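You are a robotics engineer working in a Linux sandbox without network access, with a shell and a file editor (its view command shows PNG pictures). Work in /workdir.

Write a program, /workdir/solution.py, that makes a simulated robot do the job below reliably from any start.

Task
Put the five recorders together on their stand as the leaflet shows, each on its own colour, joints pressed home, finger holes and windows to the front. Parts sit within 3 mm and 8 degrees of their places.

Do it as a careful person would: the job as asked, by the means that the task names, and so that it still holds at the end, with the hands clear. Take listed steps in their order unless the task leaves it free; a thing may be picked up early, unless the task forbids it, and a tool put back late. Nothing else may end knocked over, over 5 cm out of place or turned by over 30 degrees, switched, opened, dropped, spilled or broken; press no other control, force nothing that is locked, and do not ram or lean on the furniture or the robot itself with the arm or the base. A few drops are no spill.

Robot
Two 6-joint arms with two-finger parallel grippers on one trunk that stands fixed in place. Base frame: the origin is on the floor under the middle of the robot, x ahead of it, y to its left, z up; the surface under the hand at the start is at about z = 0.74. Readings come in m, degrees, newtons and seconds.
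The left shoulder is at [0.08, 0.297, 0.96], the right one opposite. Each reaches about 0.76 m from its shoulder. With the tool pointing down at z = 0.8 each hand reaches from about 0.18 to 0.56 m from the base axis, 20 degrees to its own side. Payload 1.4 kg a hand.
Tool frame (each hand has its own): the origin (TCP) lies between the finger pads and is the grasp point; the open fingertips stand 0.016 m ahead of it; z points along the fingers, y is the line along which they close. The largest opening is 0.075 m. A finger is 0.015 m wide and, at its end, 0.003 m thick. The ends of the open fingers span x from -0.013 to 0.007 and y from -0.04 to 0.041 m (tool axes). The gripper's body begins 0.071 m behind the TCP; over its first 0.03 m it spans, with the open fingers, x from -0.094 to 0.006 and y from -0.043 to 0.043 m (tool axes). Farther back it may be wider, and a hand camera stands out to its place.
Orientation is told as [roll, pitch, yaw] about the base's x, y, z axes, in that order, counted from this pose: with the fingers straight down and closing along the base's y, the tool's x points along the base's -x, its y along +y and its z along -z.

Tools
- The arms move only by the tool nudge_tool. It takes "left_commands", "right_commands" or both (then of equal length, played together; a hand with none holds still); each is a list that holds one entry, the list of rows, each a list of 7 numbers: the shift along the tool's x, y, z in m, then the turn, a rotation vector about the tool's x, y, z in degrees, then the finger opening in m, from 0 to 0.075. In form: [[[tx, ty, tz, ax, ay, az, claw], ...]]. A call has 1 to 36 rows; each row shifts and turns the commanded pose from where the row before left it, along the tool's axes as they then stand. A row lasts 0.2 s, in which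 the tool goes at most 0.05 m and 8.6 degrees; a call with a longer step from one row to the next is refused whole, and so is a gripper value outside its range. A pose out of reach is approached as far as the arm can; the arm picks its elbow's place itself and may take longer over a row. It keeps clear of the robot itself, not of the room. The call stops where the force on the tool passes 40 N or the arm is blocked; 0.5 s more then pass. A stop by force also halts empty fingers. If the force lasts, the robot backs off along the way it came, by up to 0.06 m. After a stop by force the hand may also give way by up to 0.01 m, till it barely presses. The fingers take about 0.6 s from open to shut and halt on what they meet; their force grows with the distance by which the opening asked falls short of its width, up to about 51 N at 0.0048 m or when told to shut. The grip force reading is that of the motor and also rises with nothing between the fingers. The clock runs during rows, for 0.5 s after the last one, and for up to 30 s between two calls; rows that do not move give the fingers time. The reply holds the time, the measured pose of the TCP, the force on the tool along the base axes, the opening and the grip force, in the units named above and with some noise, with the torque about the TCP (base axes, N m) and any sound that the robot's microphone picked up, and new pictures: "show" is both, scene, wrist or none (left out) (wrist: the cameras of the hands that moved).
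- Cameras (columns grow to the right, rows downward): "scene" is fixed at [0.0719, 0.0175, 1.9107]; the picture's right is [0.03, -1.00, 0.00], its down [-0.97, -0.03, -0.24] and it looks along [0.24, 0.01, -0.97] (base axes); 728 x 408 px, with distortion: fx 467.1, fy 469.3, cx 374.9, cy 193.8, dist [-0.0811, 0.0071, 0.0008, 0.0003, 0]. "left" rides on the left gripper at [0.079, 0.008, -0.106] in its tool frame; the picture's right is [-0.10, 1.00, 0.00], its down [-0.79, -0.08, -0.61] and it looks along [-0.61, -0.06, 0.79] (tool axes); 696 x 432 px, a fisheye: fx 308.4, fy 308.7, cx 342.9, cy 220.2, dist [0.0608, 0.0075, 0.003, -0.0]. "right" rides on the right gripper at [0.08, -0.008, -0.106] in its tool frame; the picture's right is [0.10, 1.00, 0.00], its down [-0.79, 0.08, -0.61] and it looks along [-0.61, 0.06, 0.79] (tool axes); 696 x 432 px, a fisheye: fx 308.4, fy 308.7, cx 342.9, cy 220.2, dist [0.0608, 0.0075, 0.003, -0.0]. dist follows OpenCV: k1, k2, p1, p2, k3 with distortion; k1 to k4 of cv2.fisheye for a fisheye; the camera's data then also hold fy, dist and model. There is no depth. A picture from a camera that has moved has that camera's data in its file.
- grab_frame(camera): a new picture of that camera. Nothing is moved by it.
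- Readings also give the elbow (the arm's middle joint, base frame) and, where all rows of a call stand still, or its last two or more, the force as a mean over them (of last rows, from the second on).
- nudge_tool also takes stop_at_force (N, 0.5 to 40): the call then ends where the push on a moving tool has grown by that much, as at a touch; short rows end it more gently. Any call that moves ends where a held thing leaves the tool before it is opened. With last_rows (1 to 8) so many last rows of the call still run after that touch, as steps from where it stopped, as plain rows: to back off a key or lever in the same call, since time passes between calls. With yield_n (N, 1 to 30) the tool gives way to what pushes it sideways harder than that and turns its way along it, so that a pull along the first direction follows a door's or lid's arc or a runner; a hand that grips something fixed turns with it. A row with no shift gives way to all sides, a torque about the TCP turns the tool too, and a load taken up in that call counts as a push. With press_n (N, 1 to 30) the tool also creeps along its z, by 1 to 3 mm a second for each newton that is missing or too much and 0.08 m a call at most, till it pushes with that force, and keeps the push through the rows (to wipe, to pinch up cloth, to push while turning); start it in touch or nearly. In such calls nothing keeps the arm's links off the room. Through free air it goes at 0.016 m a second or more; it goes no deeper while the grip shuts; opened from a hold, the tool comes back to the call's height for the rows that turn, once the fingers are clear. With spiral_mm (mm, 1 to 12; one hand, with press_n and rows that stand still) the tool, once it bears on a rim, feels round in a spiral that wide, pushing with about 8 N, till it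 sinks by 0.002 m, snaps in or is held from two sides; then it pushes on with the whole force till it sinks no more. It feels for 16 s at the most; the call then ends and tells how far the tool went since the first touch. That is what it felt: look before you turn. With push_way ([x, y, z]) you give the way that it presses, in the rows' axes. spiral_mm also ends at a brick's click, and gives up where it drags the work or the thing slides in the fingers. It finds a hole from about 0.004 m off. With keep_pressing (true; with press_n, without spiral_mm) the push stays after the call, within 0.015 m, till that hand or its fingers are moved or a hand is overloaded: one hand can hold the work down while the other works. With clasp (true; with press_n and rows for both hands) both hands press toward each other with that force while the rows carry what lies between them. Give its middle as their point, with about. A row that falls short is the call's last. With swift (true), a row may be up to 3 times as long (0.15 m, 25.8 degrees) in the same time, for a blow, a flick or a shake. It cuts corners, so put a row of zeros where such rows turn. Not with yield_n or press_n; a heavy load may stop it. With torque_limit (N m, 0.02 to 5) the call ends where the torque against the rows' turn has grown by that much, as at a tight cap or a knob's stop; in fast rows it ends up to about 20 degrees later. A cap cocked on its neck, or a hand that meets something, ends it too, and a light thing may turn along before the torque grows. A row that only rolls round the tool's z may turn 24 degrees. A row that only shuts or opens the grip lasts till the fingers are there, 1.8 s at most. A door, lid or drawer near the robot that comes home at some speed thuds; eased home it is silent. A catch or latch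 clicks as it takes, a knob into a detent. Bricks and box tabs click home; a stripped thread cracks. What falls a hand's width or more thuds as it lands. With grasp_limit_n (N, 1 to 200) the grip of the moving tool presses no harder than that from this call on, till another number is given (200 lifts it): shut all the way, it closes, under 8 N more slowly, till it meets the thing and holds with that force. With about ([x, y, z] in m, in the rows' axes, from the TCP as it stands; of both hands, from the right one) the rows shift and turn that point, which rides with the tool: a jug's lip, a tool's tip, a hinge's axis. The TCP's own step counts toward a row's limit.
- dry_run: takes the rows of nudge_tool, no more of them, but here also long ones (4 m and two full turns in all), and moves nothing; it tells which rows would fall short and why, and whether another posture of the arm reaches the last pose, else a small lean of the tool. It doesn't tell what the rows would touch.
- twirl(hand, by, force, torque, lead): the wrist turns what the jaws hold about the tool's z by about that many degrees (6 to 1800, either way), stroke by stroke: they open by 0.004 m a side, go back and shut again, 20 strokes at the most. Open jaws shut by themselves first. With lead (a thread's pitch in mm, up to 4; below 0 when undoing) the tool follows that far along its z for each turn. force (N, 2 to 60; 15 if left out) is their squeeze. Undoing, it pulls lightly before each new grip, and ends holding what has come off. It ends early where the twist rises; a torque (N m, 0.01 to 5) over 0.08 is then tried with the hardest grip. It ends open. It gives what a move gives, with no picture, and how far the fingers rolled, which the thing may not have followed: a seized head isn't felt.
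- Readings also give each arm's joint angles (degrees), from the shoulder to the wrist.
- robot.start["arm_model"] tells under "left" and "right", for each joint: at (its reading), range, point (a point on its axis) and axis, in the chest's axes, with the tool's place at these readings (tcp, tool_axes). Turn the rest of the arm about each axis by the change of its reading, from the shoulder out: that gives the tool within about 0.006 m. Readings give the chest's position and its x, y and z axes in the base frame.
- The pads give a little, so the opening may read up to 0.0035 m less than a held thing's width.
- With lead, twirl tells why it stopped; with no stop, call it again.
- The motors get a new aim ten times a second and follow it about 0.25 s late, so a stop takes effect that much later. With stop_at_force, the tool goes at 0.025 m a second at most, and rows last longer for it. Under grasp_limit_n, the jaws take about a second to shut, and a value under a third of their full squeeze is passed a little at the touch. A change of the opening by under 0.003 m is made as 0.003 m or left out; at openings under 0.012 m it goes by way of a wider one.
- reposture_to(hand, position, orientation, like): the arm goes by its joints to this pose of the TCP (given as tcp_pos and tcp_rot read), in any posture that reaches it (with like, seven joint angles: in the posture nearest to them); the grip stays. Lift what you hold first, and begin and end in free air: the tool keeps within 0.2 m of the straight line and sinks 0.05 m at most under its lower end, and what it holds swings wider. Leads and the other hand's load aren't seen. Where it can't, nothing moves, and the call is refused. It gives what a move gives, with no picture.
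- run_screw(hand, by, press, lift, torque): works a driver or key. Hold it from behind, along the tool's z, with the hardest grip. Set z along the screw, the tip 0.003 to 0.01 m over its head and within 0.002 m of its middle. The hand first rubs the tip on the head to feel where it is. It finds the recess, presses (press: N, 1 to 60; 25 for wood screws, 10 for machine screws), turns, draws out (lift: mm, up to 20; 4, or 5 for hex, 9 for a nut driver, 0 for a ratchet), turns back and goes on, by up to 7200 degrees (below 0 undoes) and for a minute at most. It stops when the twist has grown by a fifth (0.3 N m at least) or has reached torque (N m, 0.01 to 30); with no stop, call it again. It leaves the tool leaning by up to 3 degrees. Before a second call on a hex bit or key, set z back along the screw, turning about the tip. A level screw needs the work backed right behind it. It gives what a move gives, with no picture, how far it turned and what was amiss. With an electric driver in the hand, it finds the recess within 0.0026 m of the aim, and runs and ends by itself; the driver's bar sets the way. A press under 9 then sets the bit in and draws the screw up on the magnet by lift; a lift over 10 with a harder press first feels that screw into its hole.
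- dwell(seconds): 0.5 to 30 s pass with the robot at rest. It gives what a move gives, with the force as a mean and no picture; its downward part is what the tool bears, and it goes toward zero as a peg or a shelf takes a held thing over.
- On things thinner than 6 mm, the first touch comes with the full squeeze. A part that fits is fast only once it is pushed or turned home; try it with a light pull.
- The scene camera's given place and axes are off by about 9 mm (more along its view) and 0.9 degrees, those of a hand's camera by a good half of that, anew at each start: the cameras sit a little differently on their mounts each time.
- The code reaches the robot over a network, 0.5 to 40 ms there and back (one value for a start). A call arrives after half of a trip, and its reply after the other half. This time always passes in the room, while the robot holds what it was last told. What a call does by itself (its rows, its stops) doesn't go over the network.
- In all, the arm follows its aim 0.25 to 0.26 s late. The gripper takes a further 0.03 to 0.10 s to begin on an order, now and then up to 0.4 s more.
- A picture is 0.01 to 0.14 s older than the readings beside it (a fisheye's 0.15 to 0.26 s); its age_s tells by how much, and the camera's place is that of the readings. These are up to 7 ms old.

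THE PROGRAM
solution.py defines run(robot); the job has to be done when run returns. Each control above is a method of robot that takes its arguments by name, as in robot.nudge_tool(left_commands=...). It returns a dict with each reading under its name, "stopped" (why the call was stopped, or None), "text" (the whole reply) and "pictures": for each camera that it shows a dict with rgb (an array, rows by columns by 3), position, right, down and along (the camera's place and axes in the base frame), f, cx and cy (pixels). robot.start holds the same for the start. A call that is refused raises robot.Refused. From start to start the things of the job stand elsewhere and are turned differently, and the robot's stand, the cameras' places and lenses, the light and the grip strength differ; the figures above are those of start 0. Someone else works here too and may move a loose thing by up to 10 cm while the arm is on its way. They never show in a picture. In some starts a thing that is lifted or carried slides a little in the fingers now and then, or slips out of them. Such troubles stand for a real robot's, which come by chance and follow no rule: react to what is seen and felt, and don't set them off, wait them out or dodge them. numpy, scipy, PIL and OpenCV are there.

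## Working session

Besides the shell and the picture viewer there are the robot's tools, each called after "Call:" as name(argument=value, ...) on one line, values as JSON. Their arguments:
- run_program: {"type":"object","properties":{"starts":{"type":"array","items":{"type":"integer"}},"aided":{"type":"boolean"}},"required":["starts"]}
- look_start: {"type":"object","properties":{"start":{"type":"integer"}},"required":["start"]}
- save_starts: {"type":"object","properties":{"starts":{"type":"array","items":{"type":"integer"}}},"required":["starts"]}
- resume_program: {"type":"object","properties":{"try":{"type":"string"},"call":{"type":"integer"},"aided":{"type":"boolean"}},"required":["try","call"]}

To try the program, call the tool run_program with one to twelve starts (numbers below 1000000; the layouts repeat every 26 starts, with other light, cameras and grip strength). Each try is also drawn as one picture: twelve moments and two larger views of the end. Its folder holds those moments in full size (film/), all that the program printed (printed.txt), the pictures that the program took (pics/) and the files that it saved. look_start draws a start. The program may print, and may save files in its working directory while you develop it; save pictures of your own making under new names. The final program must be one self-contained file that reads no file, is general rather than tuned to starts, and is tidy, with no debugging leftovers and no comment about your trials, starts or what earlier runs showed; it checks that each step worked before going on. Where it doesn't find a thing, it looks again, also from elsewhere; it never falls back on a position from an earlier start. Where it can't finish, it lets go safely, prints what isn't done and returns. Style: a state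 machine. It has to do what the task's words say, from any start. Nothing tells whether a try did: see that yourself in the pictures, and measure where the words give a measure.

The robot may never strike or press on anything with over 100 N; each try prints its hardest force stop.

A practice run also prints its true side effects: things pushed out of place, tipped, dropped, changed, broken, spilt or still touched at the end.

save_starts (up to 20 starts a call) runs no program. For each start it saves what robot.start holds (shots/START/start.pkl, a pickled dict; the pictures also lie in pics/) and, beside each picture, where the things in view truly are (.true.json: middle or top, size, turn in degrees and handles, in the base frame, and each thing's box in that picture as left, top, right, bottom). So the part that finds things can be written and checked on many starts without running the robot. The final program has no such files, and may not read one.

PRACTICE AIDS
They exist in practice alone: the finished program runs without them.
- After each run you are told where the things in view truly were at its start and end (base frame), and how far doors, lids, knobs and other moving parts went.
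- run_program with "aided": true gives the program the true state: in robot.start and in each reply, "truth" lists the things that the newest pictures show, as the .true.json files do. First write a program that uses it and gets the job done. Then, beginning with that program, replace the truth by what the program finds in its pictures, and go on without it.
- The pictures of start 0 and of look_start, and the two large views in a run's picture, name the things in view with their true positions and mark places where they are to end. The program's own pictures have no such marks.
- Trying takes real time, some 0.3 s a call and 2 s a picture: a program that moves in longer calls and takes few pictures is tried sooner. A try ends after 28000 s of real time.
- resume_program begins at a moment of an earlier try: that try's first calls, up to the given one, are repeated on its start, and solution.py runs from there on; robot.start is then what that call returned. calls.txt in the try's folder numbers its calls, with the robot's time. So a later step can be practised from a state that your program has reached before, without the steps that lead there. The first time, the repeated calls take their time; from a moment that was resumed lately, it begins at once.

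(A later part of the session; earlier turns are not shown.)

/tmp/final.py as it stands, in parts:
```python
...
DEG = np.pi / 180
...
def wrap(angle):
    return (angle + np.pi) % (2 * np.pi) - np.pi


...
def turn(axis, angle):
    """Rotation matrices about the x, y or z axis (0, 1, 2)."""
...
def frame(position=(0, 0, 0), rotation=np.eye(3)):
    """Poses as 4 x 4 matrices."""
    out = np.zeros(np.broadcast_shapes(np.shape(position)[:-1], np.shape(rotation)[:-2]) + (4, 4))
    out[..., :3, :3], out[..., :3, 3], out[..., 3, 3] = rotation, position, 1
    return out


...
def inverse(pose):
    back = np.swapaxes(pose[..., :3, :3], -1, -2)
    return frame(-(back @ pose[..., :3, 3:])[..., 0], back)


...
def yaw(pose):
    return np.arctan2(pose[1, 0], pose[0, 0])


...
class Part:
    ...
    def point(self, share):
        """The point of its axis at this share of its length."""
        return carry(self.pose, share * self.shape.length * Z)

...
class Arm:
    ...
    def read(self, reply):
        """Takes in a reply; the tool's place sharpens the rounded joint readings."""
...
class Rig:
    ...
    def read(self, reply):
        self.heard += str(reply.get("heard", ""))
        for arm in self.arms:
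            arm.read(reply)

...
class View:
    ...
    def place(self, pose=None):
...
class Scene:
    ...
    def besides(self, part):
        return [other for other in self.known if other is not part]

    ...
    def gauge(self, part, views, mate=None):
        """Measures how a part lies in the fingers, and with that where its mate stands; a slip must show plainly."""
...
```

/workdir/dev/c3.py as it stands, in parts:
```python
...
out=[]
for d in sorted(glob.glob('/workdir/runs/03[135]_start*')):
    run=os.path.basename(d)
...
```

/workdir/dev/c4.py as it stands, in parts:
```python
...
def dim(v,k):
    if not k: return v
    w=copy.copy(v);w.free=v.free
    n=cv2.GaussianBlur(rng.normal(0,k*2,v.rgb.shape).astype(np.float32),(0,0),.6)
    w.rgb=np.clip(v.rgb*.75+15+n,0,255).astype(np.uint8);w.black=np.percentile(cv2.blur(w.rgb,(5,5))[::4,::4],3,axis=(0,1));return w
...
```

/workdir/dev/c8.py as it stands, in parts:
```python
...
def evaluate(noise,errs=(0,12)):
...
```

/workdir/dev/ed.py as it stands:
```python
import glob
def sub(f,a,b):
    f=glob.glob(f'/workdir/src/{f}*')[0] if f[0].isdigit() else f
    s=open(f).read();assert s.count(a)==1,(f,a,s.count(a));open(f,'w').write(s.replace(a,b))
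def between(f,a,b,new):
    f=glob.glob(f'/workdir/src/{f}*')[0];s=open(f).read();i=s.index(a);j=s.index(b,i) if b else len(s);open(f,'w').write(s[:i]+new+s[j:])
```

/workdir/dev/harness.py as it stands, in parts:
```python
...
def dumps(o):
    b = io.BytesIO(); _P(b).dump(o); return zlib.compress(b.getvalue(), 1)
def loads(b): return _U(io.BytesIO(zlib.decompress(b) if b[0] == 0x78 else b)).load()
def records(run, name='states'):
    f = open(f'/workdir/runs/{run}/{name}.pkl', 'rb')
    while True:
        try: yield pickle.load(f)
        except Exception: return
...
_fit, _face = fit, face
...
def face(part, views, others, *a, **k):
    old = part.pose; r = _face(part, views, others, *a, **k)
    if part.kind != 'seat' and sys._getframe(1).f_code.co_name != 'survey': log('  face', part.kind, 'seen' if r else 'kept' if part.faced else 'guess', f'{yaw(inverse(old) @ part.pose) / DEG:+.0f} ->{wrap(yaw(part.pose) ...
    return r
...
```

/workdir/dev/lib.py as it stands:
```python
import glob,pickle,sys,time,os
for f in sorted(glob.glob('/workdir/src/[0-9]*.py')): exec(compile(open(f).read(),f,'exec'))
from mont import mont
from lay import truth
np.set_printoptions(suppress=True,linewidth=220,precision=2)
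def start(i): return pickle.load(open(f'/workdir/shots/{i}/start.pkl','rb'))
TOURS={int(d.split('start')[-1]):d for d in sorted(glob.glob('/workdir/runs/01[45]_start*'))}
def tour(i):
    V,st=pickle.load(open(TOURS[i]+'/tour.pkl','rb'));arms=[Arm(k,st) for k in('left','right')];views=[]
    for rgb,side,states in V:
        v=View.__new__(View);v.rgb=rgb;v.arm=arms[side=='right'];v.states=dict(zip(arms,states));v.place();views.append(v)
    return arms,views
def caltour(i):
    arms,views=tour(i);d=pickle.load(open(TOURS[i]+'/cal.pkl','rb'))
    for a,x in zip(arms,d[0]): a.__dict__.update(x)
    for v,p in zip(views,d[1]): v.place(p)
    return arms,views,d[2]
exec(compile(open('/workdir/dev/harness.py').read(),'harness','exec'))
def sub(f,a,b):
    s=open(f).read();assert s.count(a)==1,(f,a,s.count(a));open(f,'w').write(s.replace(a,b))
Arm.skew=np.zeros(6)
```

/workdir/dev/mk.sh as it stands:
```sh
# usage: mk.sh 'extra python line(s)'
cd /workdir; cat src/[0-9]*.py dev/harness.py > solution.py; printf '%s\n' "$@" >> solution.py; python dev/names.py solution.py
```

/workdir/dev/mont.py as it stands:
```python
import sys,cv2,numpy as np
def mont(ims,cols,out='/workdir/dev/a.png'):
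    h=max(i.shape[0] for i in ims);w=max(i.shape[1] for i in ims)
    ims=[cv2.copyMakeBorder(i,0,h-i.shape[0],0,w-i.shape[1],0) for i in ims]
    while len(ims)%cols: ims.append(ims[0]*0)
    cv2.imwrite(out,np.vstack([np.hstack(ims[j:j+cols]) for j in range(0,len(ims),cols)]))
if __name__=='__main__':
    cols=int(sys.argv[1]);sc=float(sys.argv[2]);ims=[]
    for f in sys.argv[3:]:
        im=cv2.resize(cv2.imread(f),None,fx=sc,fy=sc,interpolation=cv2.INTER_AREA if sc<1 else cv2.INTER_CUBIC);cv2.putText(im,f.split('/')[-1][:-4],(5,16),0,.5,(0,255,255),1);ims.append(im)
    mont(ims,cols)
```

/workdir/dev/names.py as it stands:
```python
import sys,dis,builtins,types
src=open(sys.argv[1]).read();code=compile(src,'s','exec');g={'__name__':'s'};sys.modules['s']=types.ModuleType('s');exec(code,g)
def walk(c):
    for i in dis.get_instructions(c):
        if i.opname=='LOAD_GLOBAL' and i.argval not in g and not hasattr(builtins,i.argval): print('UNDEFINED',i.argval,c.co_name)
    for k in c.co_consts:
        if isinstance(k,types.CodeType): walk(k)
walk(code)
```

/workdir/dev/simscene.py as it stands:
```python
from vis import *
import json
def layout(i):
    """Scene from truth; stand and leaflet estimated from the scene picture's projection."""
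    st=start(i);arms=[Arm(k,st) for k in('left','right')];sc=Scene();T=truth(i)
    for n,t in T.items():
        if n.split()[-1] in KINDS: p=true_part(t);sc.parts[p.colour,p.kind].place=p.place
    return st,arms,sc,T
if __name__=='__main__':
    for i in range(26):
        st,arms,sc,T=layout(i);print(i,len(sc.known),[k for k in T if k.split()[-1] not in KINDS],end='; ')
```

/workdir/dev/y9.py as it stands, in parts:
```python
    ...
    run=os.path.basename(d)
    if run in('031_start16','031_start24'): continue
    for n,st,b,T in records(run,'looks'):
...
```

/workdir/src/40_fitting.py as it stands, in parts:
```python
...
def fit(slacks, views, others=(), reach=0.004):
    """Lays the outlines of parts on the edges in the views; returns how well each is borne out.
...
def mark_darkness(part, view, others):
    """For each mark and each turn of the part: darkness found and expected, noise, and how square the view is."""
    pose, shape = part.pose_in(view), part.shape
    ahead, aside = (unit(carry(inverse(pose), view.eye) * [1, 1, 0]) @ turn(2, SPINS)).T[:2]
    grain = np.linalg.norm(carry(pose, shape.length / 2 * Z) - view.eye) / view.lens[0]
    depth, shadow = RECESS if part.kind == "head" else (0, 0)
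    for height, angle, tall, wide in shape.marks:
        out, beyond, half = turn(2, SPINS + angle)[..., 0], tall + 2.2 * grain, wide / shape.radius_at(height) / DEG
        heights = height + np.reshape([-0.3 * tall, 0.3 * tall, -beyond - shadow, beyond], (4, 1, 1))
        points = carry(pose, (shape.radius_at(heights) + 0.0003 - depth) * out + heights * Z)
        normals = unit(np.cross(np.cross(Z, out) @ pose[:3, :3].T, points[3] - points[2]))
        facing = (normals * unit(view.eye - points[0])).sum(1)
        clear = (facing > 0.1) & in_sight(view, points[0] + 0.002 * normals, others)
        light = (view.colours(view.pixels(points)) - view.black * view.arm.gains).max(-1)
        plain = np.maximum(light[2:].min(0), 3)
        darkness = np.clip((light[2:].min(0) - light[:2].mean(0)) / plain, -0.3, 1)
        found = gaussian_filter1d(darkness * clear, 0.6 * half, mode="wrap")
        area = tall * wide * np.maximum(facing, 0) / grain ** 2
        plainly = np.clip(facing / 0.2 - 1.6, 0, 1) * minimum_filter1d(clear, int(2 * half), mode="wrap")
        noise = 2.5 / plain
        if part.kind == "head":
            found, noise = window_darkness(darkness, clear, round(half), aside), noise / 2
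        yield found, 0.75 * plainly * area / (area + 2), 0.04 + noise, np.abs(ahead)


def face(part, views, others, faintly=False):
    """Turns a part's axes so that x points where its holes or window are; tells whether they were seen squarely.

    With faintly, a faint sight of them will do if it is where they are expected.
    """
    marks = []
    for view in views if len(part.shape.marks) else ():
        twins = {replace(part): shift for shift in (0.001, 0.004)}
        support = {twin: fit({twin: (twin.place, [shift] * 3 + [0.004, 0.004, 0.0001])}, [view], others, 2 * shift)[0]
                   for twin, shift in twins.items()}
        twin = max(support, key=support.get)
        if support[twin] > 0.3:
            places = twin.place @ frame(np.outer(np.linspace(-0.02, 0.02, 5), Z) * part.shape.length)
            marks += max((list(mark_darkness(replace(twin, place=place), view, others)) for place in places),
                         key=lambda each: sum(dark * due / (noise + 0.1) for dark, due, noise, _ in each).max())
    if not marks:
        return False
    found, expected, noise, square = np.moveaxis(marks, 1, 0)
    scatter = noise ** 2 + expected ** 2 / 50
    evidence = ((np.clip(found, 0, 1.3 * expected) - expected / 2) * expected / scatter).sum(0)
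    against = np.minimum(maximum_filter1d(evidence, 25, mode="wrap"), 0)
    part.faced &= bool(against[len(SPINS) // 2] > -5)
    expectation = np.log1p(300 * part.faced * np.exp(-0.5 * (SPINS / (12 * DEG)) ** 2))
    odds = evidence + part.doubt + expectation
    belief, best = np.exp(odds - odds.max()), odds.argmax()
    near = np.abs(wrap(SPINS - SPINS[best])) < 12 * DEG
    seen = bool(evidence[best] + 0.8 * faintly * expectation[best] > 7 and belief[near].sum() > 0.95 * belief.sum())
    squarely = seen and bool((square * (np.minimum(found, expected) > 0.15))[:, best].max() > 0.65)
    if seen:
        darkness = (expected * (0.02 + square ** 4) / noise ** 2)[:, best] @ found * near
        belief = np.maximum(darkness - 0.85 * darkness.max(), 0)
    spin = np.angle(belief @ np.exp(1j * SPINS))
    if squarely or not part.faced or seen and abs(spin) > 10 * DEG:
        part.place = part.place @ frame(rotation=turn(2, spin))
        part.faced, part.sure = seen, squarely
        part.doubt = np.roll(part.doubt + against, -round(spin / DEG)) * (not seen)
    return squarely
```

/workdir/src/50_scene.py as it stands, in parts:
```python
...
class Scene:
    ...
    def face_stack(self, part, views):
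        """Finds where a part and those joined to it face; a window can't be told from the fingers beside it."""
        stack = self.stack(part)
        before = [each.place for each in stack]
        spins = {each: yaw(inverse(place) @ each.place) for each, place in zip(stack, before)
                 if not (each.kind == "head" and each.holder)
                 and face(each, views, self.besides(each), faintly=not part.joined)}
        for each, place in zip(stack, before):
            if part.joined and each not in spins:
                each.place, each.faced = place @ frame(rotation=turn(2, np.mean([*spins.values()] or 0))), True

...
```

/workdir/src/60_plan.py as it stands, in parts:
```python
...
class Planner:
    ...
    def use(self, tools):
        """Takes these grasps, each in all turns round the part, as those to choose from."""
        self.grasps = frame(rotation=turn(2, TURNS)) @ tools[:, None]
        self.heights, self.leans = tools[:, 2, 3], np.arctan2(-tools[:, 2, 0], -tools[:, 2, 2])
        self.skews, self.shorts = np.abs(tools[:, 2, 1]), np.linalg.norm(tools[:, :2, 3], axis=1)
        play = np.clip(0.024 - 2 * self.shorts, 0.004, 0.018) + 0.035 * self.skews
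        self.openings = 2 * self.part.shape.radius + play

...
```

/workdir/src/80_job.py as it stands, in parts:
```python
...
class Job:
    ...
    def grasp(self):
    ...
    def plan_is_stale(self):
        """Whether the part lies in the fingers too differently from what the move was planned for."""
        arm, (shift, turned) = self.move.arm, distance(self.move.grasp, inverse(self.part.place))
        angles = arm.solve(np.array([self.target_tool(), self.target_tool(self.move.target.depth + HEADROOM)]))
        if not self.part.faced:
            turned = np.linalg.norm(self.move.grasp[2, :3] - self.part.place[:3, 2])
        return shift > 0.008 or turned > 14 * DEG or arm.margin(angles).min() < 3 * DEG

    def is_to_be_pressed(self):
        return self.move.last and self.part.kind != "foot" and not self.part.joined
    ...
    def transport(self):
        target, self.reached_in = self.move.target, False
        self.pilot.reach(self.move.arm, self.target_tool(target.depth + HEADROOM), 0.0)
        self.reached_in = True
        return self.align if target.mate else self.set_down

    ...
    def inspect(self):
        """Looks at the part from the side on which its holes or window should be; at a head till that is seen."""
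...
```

View /workdir/dev/a.png

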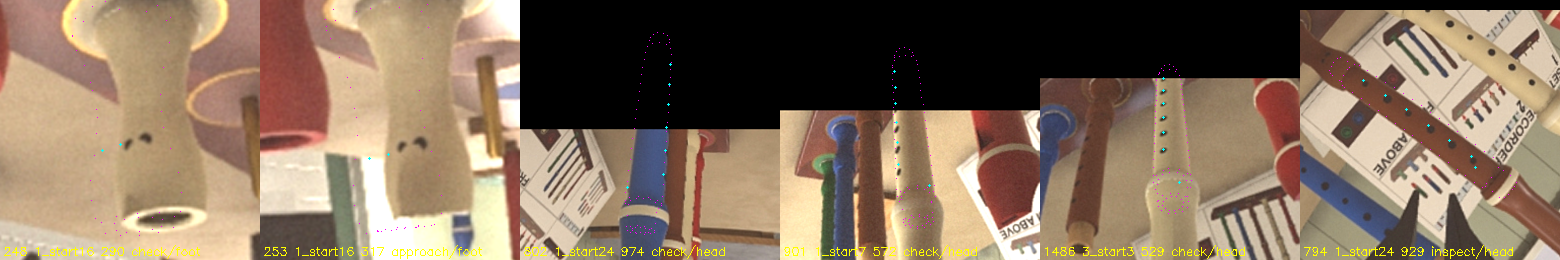

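```bash
cd /workdir/dev && cat > d1.py <<'E'
from c8 import *
import c8,inspect
c8.D=[d for d in D if d[3].kind=='body' and 'start16' not in d[0][:11].replace('033_start16','')]
src=inspect.getsource(lib._face)
V={'base':src,
'ax':src.replace('[shift] * 3 + [0.004, 0.004, 0.0001]','[shift, shift, 0.001, 0.004, 0.004, 0.0001]'),
'ax0':src.replace('[shift] * 3 + [0.004, 0.004, 0.0001]','[shift, shift, 0.0003, 0.004, 0.004, 0.0001]'),
'wide':src.replace('np.linspace(-0.02, 0.02, 5)','np.linspace(-0.04, 0.04, 9)'),
}
V['ax0w']=V['ax0'].replace('np.linspace(-0.02, 0.02, 5)','np.linspace(-0.03, 0.03, 7)')
for k in sys.argv[1:]:
    exec(V[k].replace('def face','def _face').replace('fit({','_fit({'),lib.__dict__);R=evaluate(2)
    e=np.array([abs(x[5]) for x in R if x[4]]);m=[x for x in R if x[2]<45]
    print(k,len(R),f'sure {np.mean([x[4] for x in m]):.3f} rms {np.sqrt((np.minimum(e,6)**2).mean()):.2f} >4 {(e>4).sum()} >7 {(e>7).sum()} unfaced',sum(not x[6] and x[3]==0 for x in R),[(x[0],x[1],int(x[2]),x[3],int(x[5]),x[4]) for x in R if x[6] and abs(x[5])>max(7,abs(x[3])+1)])
E
python d1.py base ax ax0 wide ax0w
```

```text
base 1346 sure 0.804 rms 1.58 >4 24 >7 4 unfaced 2 [(281, 'check/head:body', 52, 0, 176, True), (281, 'check/head:body', 52, -12, 176, True), (366, 'approach/head:body', 53, 0, 179, False), (366, 'approach/head:body', 53, 12, 179, False), (437, 'match/body:body', 9, 0, 12, True), (556, 'check/head:body', 47, 12, 176, True)]
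ax 1346 sure 0.792 rms 1.56 >4 20 >7 5 unfaced 2 [(271, 'check/head:body', 63, 0, -7, True), (281, 'check/head:body', 52, 0, 176, True), (281, 'check/head:body', 52, -12, 176, True), (320, 'align/head:body', 42, 12, -177, True)]
ax0 1346 sure 0.798 rms 1.59 >4 24 >7 6 unfaced 2 [(252, 'check/body:body', 20, 0, 178, True), (252, 'check/body:body', 20, 12, 178, True), (281, 'check/head:body', 52, 0, 176, True), (281, 'check/head:body', 52, -12, 176, True), (472, 'inspect/head:body', 13, 0, 177, True), (479, 'check/head:body', 16, -12, 178, True)]
wide 1346 sure 0.801 rms 1.54 >4 21 >7 5 unfaced 1 [(98, 'check/head:body', 61, 0, -9, True), (554, 'align/head:body', 21, 0, 174, True), (554, 'align/head:body', 21, 12, 174, True), (567, 'check/head:body', 15, -12, 177, True)]
ax0w 1346 sure 0.800 rms 1.54 >4 23 >7 4 unfaced 0 [(98, 'check/head:body', 61, 0, -7, True), (281, 'check/head:body', 52, 0, 175, True), (281, 'check/head:body', 52, -12, 175, True)]
```

```bash
cd /workdir/dev && cat > d2.py <<'E'
from c8 import *
import c8,inspect
D=[d for d in D if d[3].kind=='body' and 'start16' not in d[0][:11].replace('033_start16','')]
src=inspect.getsource(lib._face)
lib.L={}
exec(src.replace('def face','def _face').replace('fit({','_fit({').replace('    if seen:\n','    L.update(locals())\n    if seen:\n'),lib.__dict__)
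np.set_printoptions(precision=2)
for i in (281,366,437,556,554,567,252,472,320):
    run,n,st,p,ty,vs,others,faint=D[i]
    for k in range(30):
        q=replace(p,place=p.place@frame(rotation=turn(2,ty-yaw(p.pose))),faced=True,sure=False,doubt=0.);P0=q.place
        s=lib._face(q,[dim(v,2) for v in vs],others,faintly=faint)
        if abs(wrap(yaw(q.pose)-ty))>7*DEG:
            L=lib.L;b=L['best']
            print(i,k,st,'best',b-180,'ev',L['evidence'][[180,b]],[(mm((inverse(P0)@t.place)[:3,3]),round(s,2)) for t,s in L['support'].items()])
            for j in(180,b): print('   found',L['found'][:,j],'exp',L['expected'][:,j],'noise',L['noise'][:,j].min().round(2))
            break
E
python d2.py
```

```text
281 0 check/head best 174 ev [-13.76  20.84] [(array([ 0.5, -0. , -0.4]), np.float64(0.44)), (array([ 0.8, -0.2, -0.6]), np.float64(0.41))]
   found [ 0.    0.    0.   -0.03 -0.06  0.01  0.  ] exp [0.   0.   0.   0.16 0.22 0.27 0.  ] noise 0.06
   found [0.   0.   0.   0.   0.   0.   0.67] exp [0.   0.   0.   0.   0.   0.   0.49] noise 0.07
366 1 approach/head best 177 ev [-16.96  10.16] [(array([-0.4, -0.2, -0.6]), np.float64(0.37)), (array([-0.8,  0.2, -2.2]), np.float64(0.38))]
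   found [ 0.    0.    0.   -0.03 -0.09 -0.04  0.  ] exp [0.   0.   0.   0.   0.6  0.57 0.  ] noise 0.08
   found [0.   0.   0.   0.   0.   0.   0.65] exp [0.   0.   0.   0.   0.   0.   0.58] noise 0.12
556 6 check/head best 173 ev [-5.21 13.6 ] [(array([ 0.7,  0. , -0.1]), np.float64(0.36)), (array([ 3.1, -2.4,  0.5]), np.float64(0.41))]
   found [ 0.    0.    0.    0.   -0.15 -0.08  0.  ] exp [0.   0.   0.   0.   0.17 0.22 0.  ] noise 0.08
   found [0.   0.   0.   0.   0.   0.   0.57] exp [0.   0.   0.   0.   0.   0.   0.41] noise 0.08
472 0 inspect/head best 178 ev [-49.2   12.17] [(array([-0.4, -1.6,  0. ]), np.float64(0.54)), (array([-2.1, -1.7,  1.5]), np.float64(0.53))]
   found [-0.16 -0.22 -0.03 -0.11 -0.06 -0.07  0.  ] exp [0.59 0.66 0.61 0.65 0.65 0.63 0.  ] noise 0.11
   found [0.   0.   0.   0.   0.   0.   0.73] exp [0.   0.   0.   0.   0.   0.   0.63] noise 0.12
320 13 align/head best -171 ev [-3.62 17.08] [(array([0.3, 0.4, 0.1]), np.float64(0.35)), (array([ 2. ,  1.8, -1.5]), np.float64(0.35))]
   found [ 0.    0.    0.   -0.    0.    0.    0.    0.    0.    0.    0.   -0.   -0.02  0.  ] exp [0.   0.   0.   0.   0.   0.   0.   0.   0.   0.   0.   0.   0.22 0.  ] noise 0.07
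   found [-0.    0.    0.    0.    0.   -0.    0.    0.    0.    0.    0.    0.    0.    0.58] exp [0.   0.   0.   0.   0.   0.   0.   0.   0.   0.   0.   0.   0.   0.44] noise 0.07
```

```bash
cd /workdir/dev && python - <<'E'
from ed import *
sub('40','''    for height, angle, tall, wide in shape.marks:
        out,''','''    thumb_hole = np.cos(shape.marks[:, 1]) < 0                    # of no use once the front is roughly known
    for height, angle, tall, wide in shape.marks[~(thumb_hole & part.joined)]:
        out,''')
E
python d1.py base wide; grep -n "joined" ../src/*.py | grep -E "joined( \|)? ?=" 
```

```text
base 1346 sure 0.804 rms 1.55 >4 21 >7 1 unfaced 2 [(437, 'match/body:body', 9, 0, 12, True)]
wide 1346 sure 0.797 rms 1.49 >4 18 >7 3 unfaced 1 [(98, 'check/head:body', 61, 0, -7, True), (271, 'check/head:body', 63, 0, -7, True)]
../src/50_scene.py:286:        part.joined = part.joined and self.seated(part)
../src/80_job.py:319:        part.joined |= "snap" in self.rig.heard and part.kind != "foot"
```

```bash
cd /workdir/dev && cat > d3.py <<'E'
from lib import *
out=[]
for d in sorted(glob.glob('/workdir/runs/03[135]_start*')):
    run=os.path.basename(d)
    if run=='031_start16': continue
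    for n,st,b,T in records(run,'looks'):
        if st not in('lift','align','set_down','insert'): continue
        job,vs=loads(b);p=job.part
        if p is None or p.kind!='head' or not p.holder or not p.upright: continue
        t=T.get(str(p))
        if not t or t['n']!=n or abs(t['tilt'])>8: continue
        try: job.scene.gauge(p,vs,job.move.target.mate if len(vs)>1 else None)
        except Hitch: continue
        out.append((run,n,st,replace(p),np.radians(t['yaw']-90),vs,[replace(o) for o in job.scene.besides(p)],job.move.last))
        for v in vs: v.__dict__.pop('free',0)
open('held.pkl','wb').write(dumps(out));print(len(out))
E
python d3.py; cat > d4.py <<'E'
from c4 import *
D=loads(open('held.pkl','rb').read())
R=[]
for i,(run,n,st,p,ty,vs,others,last) in enumerate(D):
    ws=[dim(v,float(sys.argv[1])) for v in vs]
    off=min(abs(wrap(ty-np.arctan2(*(v.eye-p.point(.6))[1::-1]))/DEG) for v in vs)
    for e in (0,-20,20):
        q=replace(p,place=p.place@frame(rotation=turn(2,ty+e*DEG-yaw(p.pose))),faced=True,sure=True,doubt=0.)
        s=lib._face(q,ws,others,faintly=bool(int(sys.argv[2])))
        R.append((i,st,off,e,s,wrap(yaw(q.pose)-ty)/DEG,q.faced,p.colour,wrap(yaw(p.pose)-ty)/DEG,p.sure))
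    for v in vs: v.__dict__.pop('free',0)
for k in('lift','set_down','align','insert'):
  for z in(0,1):
    r=[x for x in R if x[1]==k and (x[3]!=0)==z];e=np.array([abs(x[5]) for x in r if x[4]]);w=[x for x in r if not x[4] and x[6] and abs(x[5])>abs(x[3])+3]
    e0=np.array([x[8] for x in r if x[4] and x[9]]+[0])
    print(f'{k:9} err{z} n{len(r):4} sure {len(e)/len(r):.2f} rms {np.sqrt((np.minimum(e,6)**2).mean()):.1f} (before {np.sqrt((e0**2).mean()):.1f} max {abs(e0).max():.0f}) >4:{(e>4).sum()} >7:{(e>7).sum()} moved {len(w)} unfaced {sum(not x[6] for x in r)} kept-wrong {sum(x[6] and abs(x[5])>10 for x in r)}',[(x[0],int(x[2]),x[3],int(x[5]),x[7][:2],int(x[4])) for x in r if x[4] and abs(x[5])>7 or x in w][:6])
E
python d4.py 2.5 1; python d4.py 2.5 0
```

```text
401
lift      err0 n  79 sure 0.57 rms 1.8 (before 1.7 max 4) >4:1 >7:0 moved 0 unfaced 0 kept-wrong 0 []
lift      err1 n 158 sure 0.54 rms 1.9 (before 1.7 max 4) >4:2 >7:0 moved 0 unfaced 2 kept-wrong 68 []
set_down  err0 n  80 sure 0.00 rms nan (before 0.0 max 0) >4:0 >7:0 moved 0 unfaced 0 kept-wrong 0 []
set_down  err1 n 160 sure 0.00 rms nan (before 0.0 max 0) >4:0 >7:0 moved 0 unfaced 0 kept-wrong 160 []
align     err0 n 172 sure 0.60 rms 2.1 (before 2.1 max 5) >4:9 >7:3 moved 0 unfaced 7 kept-wrong 2 [(198, 11, 0, 7, 'br', 1), (199, 12, 0, 10, 'br', 1), (214, 53, 0, 12, 're', 1)]
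align     err1 n 344 sure 0.58 rms 2.2 (before 2.1 max 5) >4:15 >7:6 moved 0 unfaced 28 kept-wrong 116 [(56, 18, -20, -9, 'br', 1), (198, 11, -20, 7, 'br', 1), (198, 11, 20, 9, 'br', 1), (199, 12, 20, 10, 'br', 1), (214, 53, 20, 12, 're', 1), (329, 27, 20, 11, 'gr', 1)]
insert    err0 n  70 sure 0.57 rms 2.6 (before 2.0 max 4) >4:7 >7:2 moved 0 unfaced 3 kept-wrong 0 [(257, 27, 0, -8, 'gr', 1), (302, 15, 0, -7, 'bl', 1)]
insert    err1 n 140 sure 0.55 rms 2.5 (before 2.1 max 4) >4:13 >7:4 moved 0 unfaced 8 kept-wrong 54 [(257, 27, -20, -8, 'gr', 1), (257, 27, 20, -8, 'gr', 1), (297, 22, 20, 24, 'br', 1), (302, 15, -20, -7, 'bl', 1)]
lift      err0 n  79 sure 0.52 rms 1.8 (before 1.8 max 4) >4:1 >7:0 moved 0 unfaced 0 kept-wrong 0 []
lift      err1 n 158 sure 0.51 rms 1.9 (before 1.8 max 4) >4:2 >7:0 moved 0 unfaced 2 kept-wrong 73 []
set_down  err0 n  80 sure 0.00 rms nan (before 0.0 max 0) >4:0 >7:0 moved 0 unfaced 0 kept-wrong 0 []
set_down  err1 n 160 sure 0.00 rms nan (before 0.0 max 0) >4:0 >7:0 moved 0 unfaced 0 kept-wrong 160 []
align     err0 n 172 sure 0.54 rms 1.9 (before 2.1 max 5) >4:5 >7:1 moved 0 unfaced 7 kept-wrong 1 [(214, 53, 0, 12, 're', 1)]
align     err1 n 344 sure 0.53 rms 1.9 (before 2.1 max 5) >4:8 >7:2 moved 0 unfaced 28 kept-wrong 132 [(214, 53, 20, 12, 're', 1), (329, 27, 20, 11, 'gr', 1)]
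insert    err0 n  70 sure 0.50 rms 2.1 (before 2.1 max 4) >4:3 >7:1 moved 0 unfaced 3 kept-wrong 0 [(257, 27, 0, -8, 'gr', 1)]
insert    err1 n 140 sure 0.50 rms 2.1 (before 2.1 max 4) >4:6 >7:2 moved 0 unfaced 8 kept-wrong 60 [(257, 27, -20, -8, 'gr', 1), (257, 27, 20, -8, 'gr', 1)]/workdir/dev/d4.py:16: RuntimeWarning: Mean of empty slice.
  print(f'{k:9} err{z} n{len(r):4} sure {len(e)/len(r):.2f} rms {np.sqrt((np.minimum(e,6)**2).mean()):.1f} (before {np.sqrt((e0**2).mean()):.1f} max {abs(e0).max():.0f}) >4:{(e>4).sum()} >7:{(e>7).sum()} moved {len(w)} unfaced {sum(not x[6] for x in r)} kept-wrong {sum(x[6] and abs(x[5])>10 for x in r)}',[(x[0],int(x[2]),x[3],int(x[5]),x[7][:2],int(x[4])) for x in r if x[4] and abs(x[5])>7 or x in w][:6])
numpy/_core/_methods.py:144: RuntimeWarning: invalid value encountered in scalar divide
  ret = ret.dtype.type(ret / rcount)
/workdir/dev/d4.py:16: RuntimeWarning: Mean of empty slice.
  print(f'{k:9} err{z} n{len(r):4} sure {len(e)/len(r):.2f} rms {np.sqrt((np.minimum(e,6)**2).mean()):.1f} (before {np.sqrt((e0**2).mean()):.1f} max {abs(e0).max():.0f}) >4:{(e>4).sum()} >7:{(e>7).sum()} moved {len(w)} unfaced {sum(not x[6] for x in r)} kept-wrong {sum(x[6] and abs(x[5])>10 for x in r)}',[(x[0],int(x[2]),x[3],int(x[5]),x[7][:2],int(x[4])) for x in r if x[4] and abs(x[5])>7 or x in w][:6])
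numpy/_core/_methods.py:144: RuntimeWarning: invalid value encountered in scalar divide
  ret = ret.dtype.type(ret / rcount)
```

```bash
cd /workdir/dev && sed -i 's/    ws=\[dim(v,float(sys.argv\[1\])) for v in vs\]/    vs=[v for v in vs if v.arm is p.holder];ws=[dim(v,float(sys.argv[1])) for v in vs]/' d4.py; python d4.py 3.5 1 2>/dev/null | grep -v set_down; python d4.py 3.5 0 2>/dev/null | grep -v set_down
```

```text
lift      err0 n  79 sure 0.54 rms 1.9 (before 1.7 max 4) >4:1 >7:0 moved 0 unfaced 0 kept-wrong 0 []
lift      err1 n 158 sure 0.54 rms 1.9 (before 1.8 max 4) >4:2 >7:0 moved 0 unfaced 2 kept-wrong 67 []
align     err0 n 172 sure 0.56 rms 1.8 (before 2.1 max 5) >4:4 >7:0 moved 1 unfaced 0 kept-wrong 1 [(141, 63, 0, -11, 're', 0)]
align     err1 n 344 sure 0.54 rms 1.8 (before 2.1 max 5) >4:8 >7:0 moved 0 unfaced 2 kept-wrong 152 []
insert    err0 n  70 sure 0.50 rms 1.7 (before 2.1 max 4) >4:1 >7:0 moved 0 unfaced 0 kept-wrong 0 []
insert    err1 n 140 sure 0.49 rms 1.7 (before 2.1 max 4) >4:3 >7:0 moved 0 unfaced 0 kept-wrong 71 []
lift      err0 n  79 sure 0.52 rms 1.8 (before 1.8 max 4) >4:1 >7:0 moved 0 unfaced 0 kept-wrong 0 []
lift      err1 n 158 sure 0.51 rms 1.9 (before 1.8 max 4) >4:2 >7:0 moved 0 unfaced 2 kept-wrong 71 []
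align     err0 n 172 sure 0.52 rms 1.7 (before 2.2 max 5) >4:3 >7:0 moved 0 unfaced 0 kept-wrong 0 []
align     err1 n 344 sure 0.52 rms 1.8 (before 2.2 max 5) >4:6 >7:0 moved 0 unfaced 2 kept-wrong 160 []
insert    err0 n  70 sure 0.50 rms 1.7 (before 2.1 max 4) >4:1 >7:0 moved 0 unfaced 0 kept-wrong 0 []
insert    err1 n 140 sure 0.49 rms 1.6 (before 2.1 max 4) >4:2 >7:0 moved 0 unfaced 0 kept-wrong 72 []
```

```bash
cd /workdir/dev && python - <<'E'
from ed import *
sub('50','''        """Finds where a part and those joined to it face; a window can't be told from the fingers beside it."""''','''        """Finds where a part and those joined to it face."""''')
sub('50','''                 if not (each.kind == "head" and each.holder)
                 and face(each, views, self.besides(each), faintly=not part.joined)}''','''                 if face(each, views, self.besides(each), faintly=not part.joined)}''')
sub('40','''    marks = []
    for view in views if''','''    if part.kind == "head" and part.holder:                       # from elsewhere a finger may pass for its window
        views, faintly = [view for view in views if view.arm is part.holder], False
    marks = []
    for view in views if''')
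sub('60','np.clip(0.024 - 2 * self.shorts, 0.004, 0.018)','np.clip(0.024 - 2 * self.shorts, 0.012 if self.part.holder else 0.004, 0.018)')
sub('80','''        if not self.part.faced:
            turned = np.linalg.norm(self.move.grasp[2, :3] - self.part.place[:3, 2])
''','''        if not self.part.faced:
            if self.part.kind == "head" and self.move.last:
                return True
            turned = np.linalg.norm(self.move.grasp[2, :3] - self.part.place[:3, 2])
''')
E
sed -n 120,140p harness.py; cat sm.py | head -40; timeout 500 python mock.py 8 14 2>&1 | tail -8
```

```text
        def wrapped(job, f=getattr(Job, name), name=name):
            if (str(job.part), name) in plan and job.part.holder:
                plan.remove((str(job.part), name)); log('PRINT let fall', job.part, name)
                job.rig.jaws(job.move.arm, .05); job.rig.jaws(job.move.arm, 0.); raise Hitch('the held thing left the tool')
            return f(job)
        wrapped.__name__ = name; setattr(Job, name, wrapped)
# summary of runs: sm.py RUNNO [starts]  -> calls per part, hitches, final truth errors
import re,sys,glob,pickle,numpy as np
Zs={'foot':(.797,.789),'body':(.896,.866),'head':(1.019,.961)}
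for d in sorted(glob.glob(f'/workdir/runs/{sys.argv[1]}_start*'),key=lambda d:int(d.split('start')[1])):
    if sys.argv[2:] and d.split('start')[1] not in sys.argv[2:]: continue
    seq=[];notes=[];last=None
    for l in open(d+'/log.txt'):
        m=re.match(r'(\d+) ([A-Z_]+) (\w+) (foot|body|head)',l)
        if m and m[2] in('APPROACH','LOCATE'):
            k=m[3][:2]+m[4][0]
            if k!=last: seq.append(f'{k}{m[1]}');last=k
            if m[2]=='LOCATE': notes.append(f'{m[1]} LOCATE {k}')
        if 'PRINT' in l or 'REFUSED' in l or 'Error' in l or re.search("heard', '(?!snap')",l): notes.append(re.sub(r'PRINT |  reply ','',l.strip())[:105])
    print('==',d.split('/')[-1],l.split()[:2],' '.join(seq));print(*['   '+n for n in notes[:22]],sep='\n')
    f=open(d+'/calls.pkl','rb');T={}
    while True:
        try: T=pickle.load(f)[3]
        except Exception: break
    if T: print('   end',' | '.join(c[:2]+' '+','.join((lambda t:'?' if not t else f"{(t['yaw']+270)%360-180:.0f}" if abs(t['centre'][2]-Zs[k][c in('red','green')])<.0025 else 'X')(T.get(f'{c} {k}')) for k in Zs) for c in('red','cream','brown','blue','green')))
8 moves 30 calls 278 t37 brh:NoneNoneNoneNoneNoneNoneNoneNoneNoneNone crh:L90/0.38lL55/0.40tL30/0.55! grh:L90/0.38lL55/0.58tR50/0.38! {Not done: the brown head is not in its place}
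14 moves 22 calls 303 t33 blh:L90/0.38lL55/0.40tL45/0.72! grh:R100/0.54lR90/0.38lR60/0.18!
```

```bash
cd /workdir/dev && grep -n -i leaflet mock.py simscene.py | cut -c1-220; mkdir -p /tmp/m && cp mock.py simscene.py lay.py mont.py /tmp/m/ && sed 's#/workdir/src/#/workdir/dev/src_good3/#' lib.py > /tmp/m/lib.py && (cd /workdir/dev && timeout 500 python /tmp/m/mock.py 8 2>&1 | tail -2 | cut -c1-200)
```

```text
mock.py:25:    job.scene.fixtures.update({k:sc.fixtures[k] for k in('leaflet','stand')});job.scene.find_supports();return job
mock.py:38:    sc.fixtures.update(leaflet=old.fixtures['leaflet'],stand=Solid(st@frame(-STAND_SIZE/2*Z),STAND_SIZE/2))
simscene.py:4:    """Scene from truth; stand and leaflet estimated from the scene picture's projection."""
    from vis import *
ModuleNotFoundError: No module named 'vis'
```

```bash
cd /workdir/dev && PYTHONPATH=/workdir/dev timeout 500 python /tmp/m/mock.py 8 2>&1 | tail -2 | cut -c1-200; cd ..; awk 'length > 120 {print FILENAME": "FNR}' src/*.py; sh dev/mk.sh "STOP=lambda job,s: SPY[0].n>1400"; rm -rf runs/040_*/pics runs/040_*/film
```

```text
    import cv2
ModuleNotFoundError: No module named 'cv2'
```

```bash
cd /workdir/dev && PYTHONPATH=$PYTHONPATH:/workdir/dev timeout 500 python /tmp/m/mock.py 8 2>&1 | tail -2 | cut -c1-200
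```

```text
8 moves 30 calls 278 t39 brh:NoneNoneNoneNoneNoneNoneNoneNoneNoneNone crh:L90/0.38lL55/0.40tL30/0.55! grh:L90/0.38lL55/0.58tR50/0.38! {Not done: the brown head is not in its place}
```

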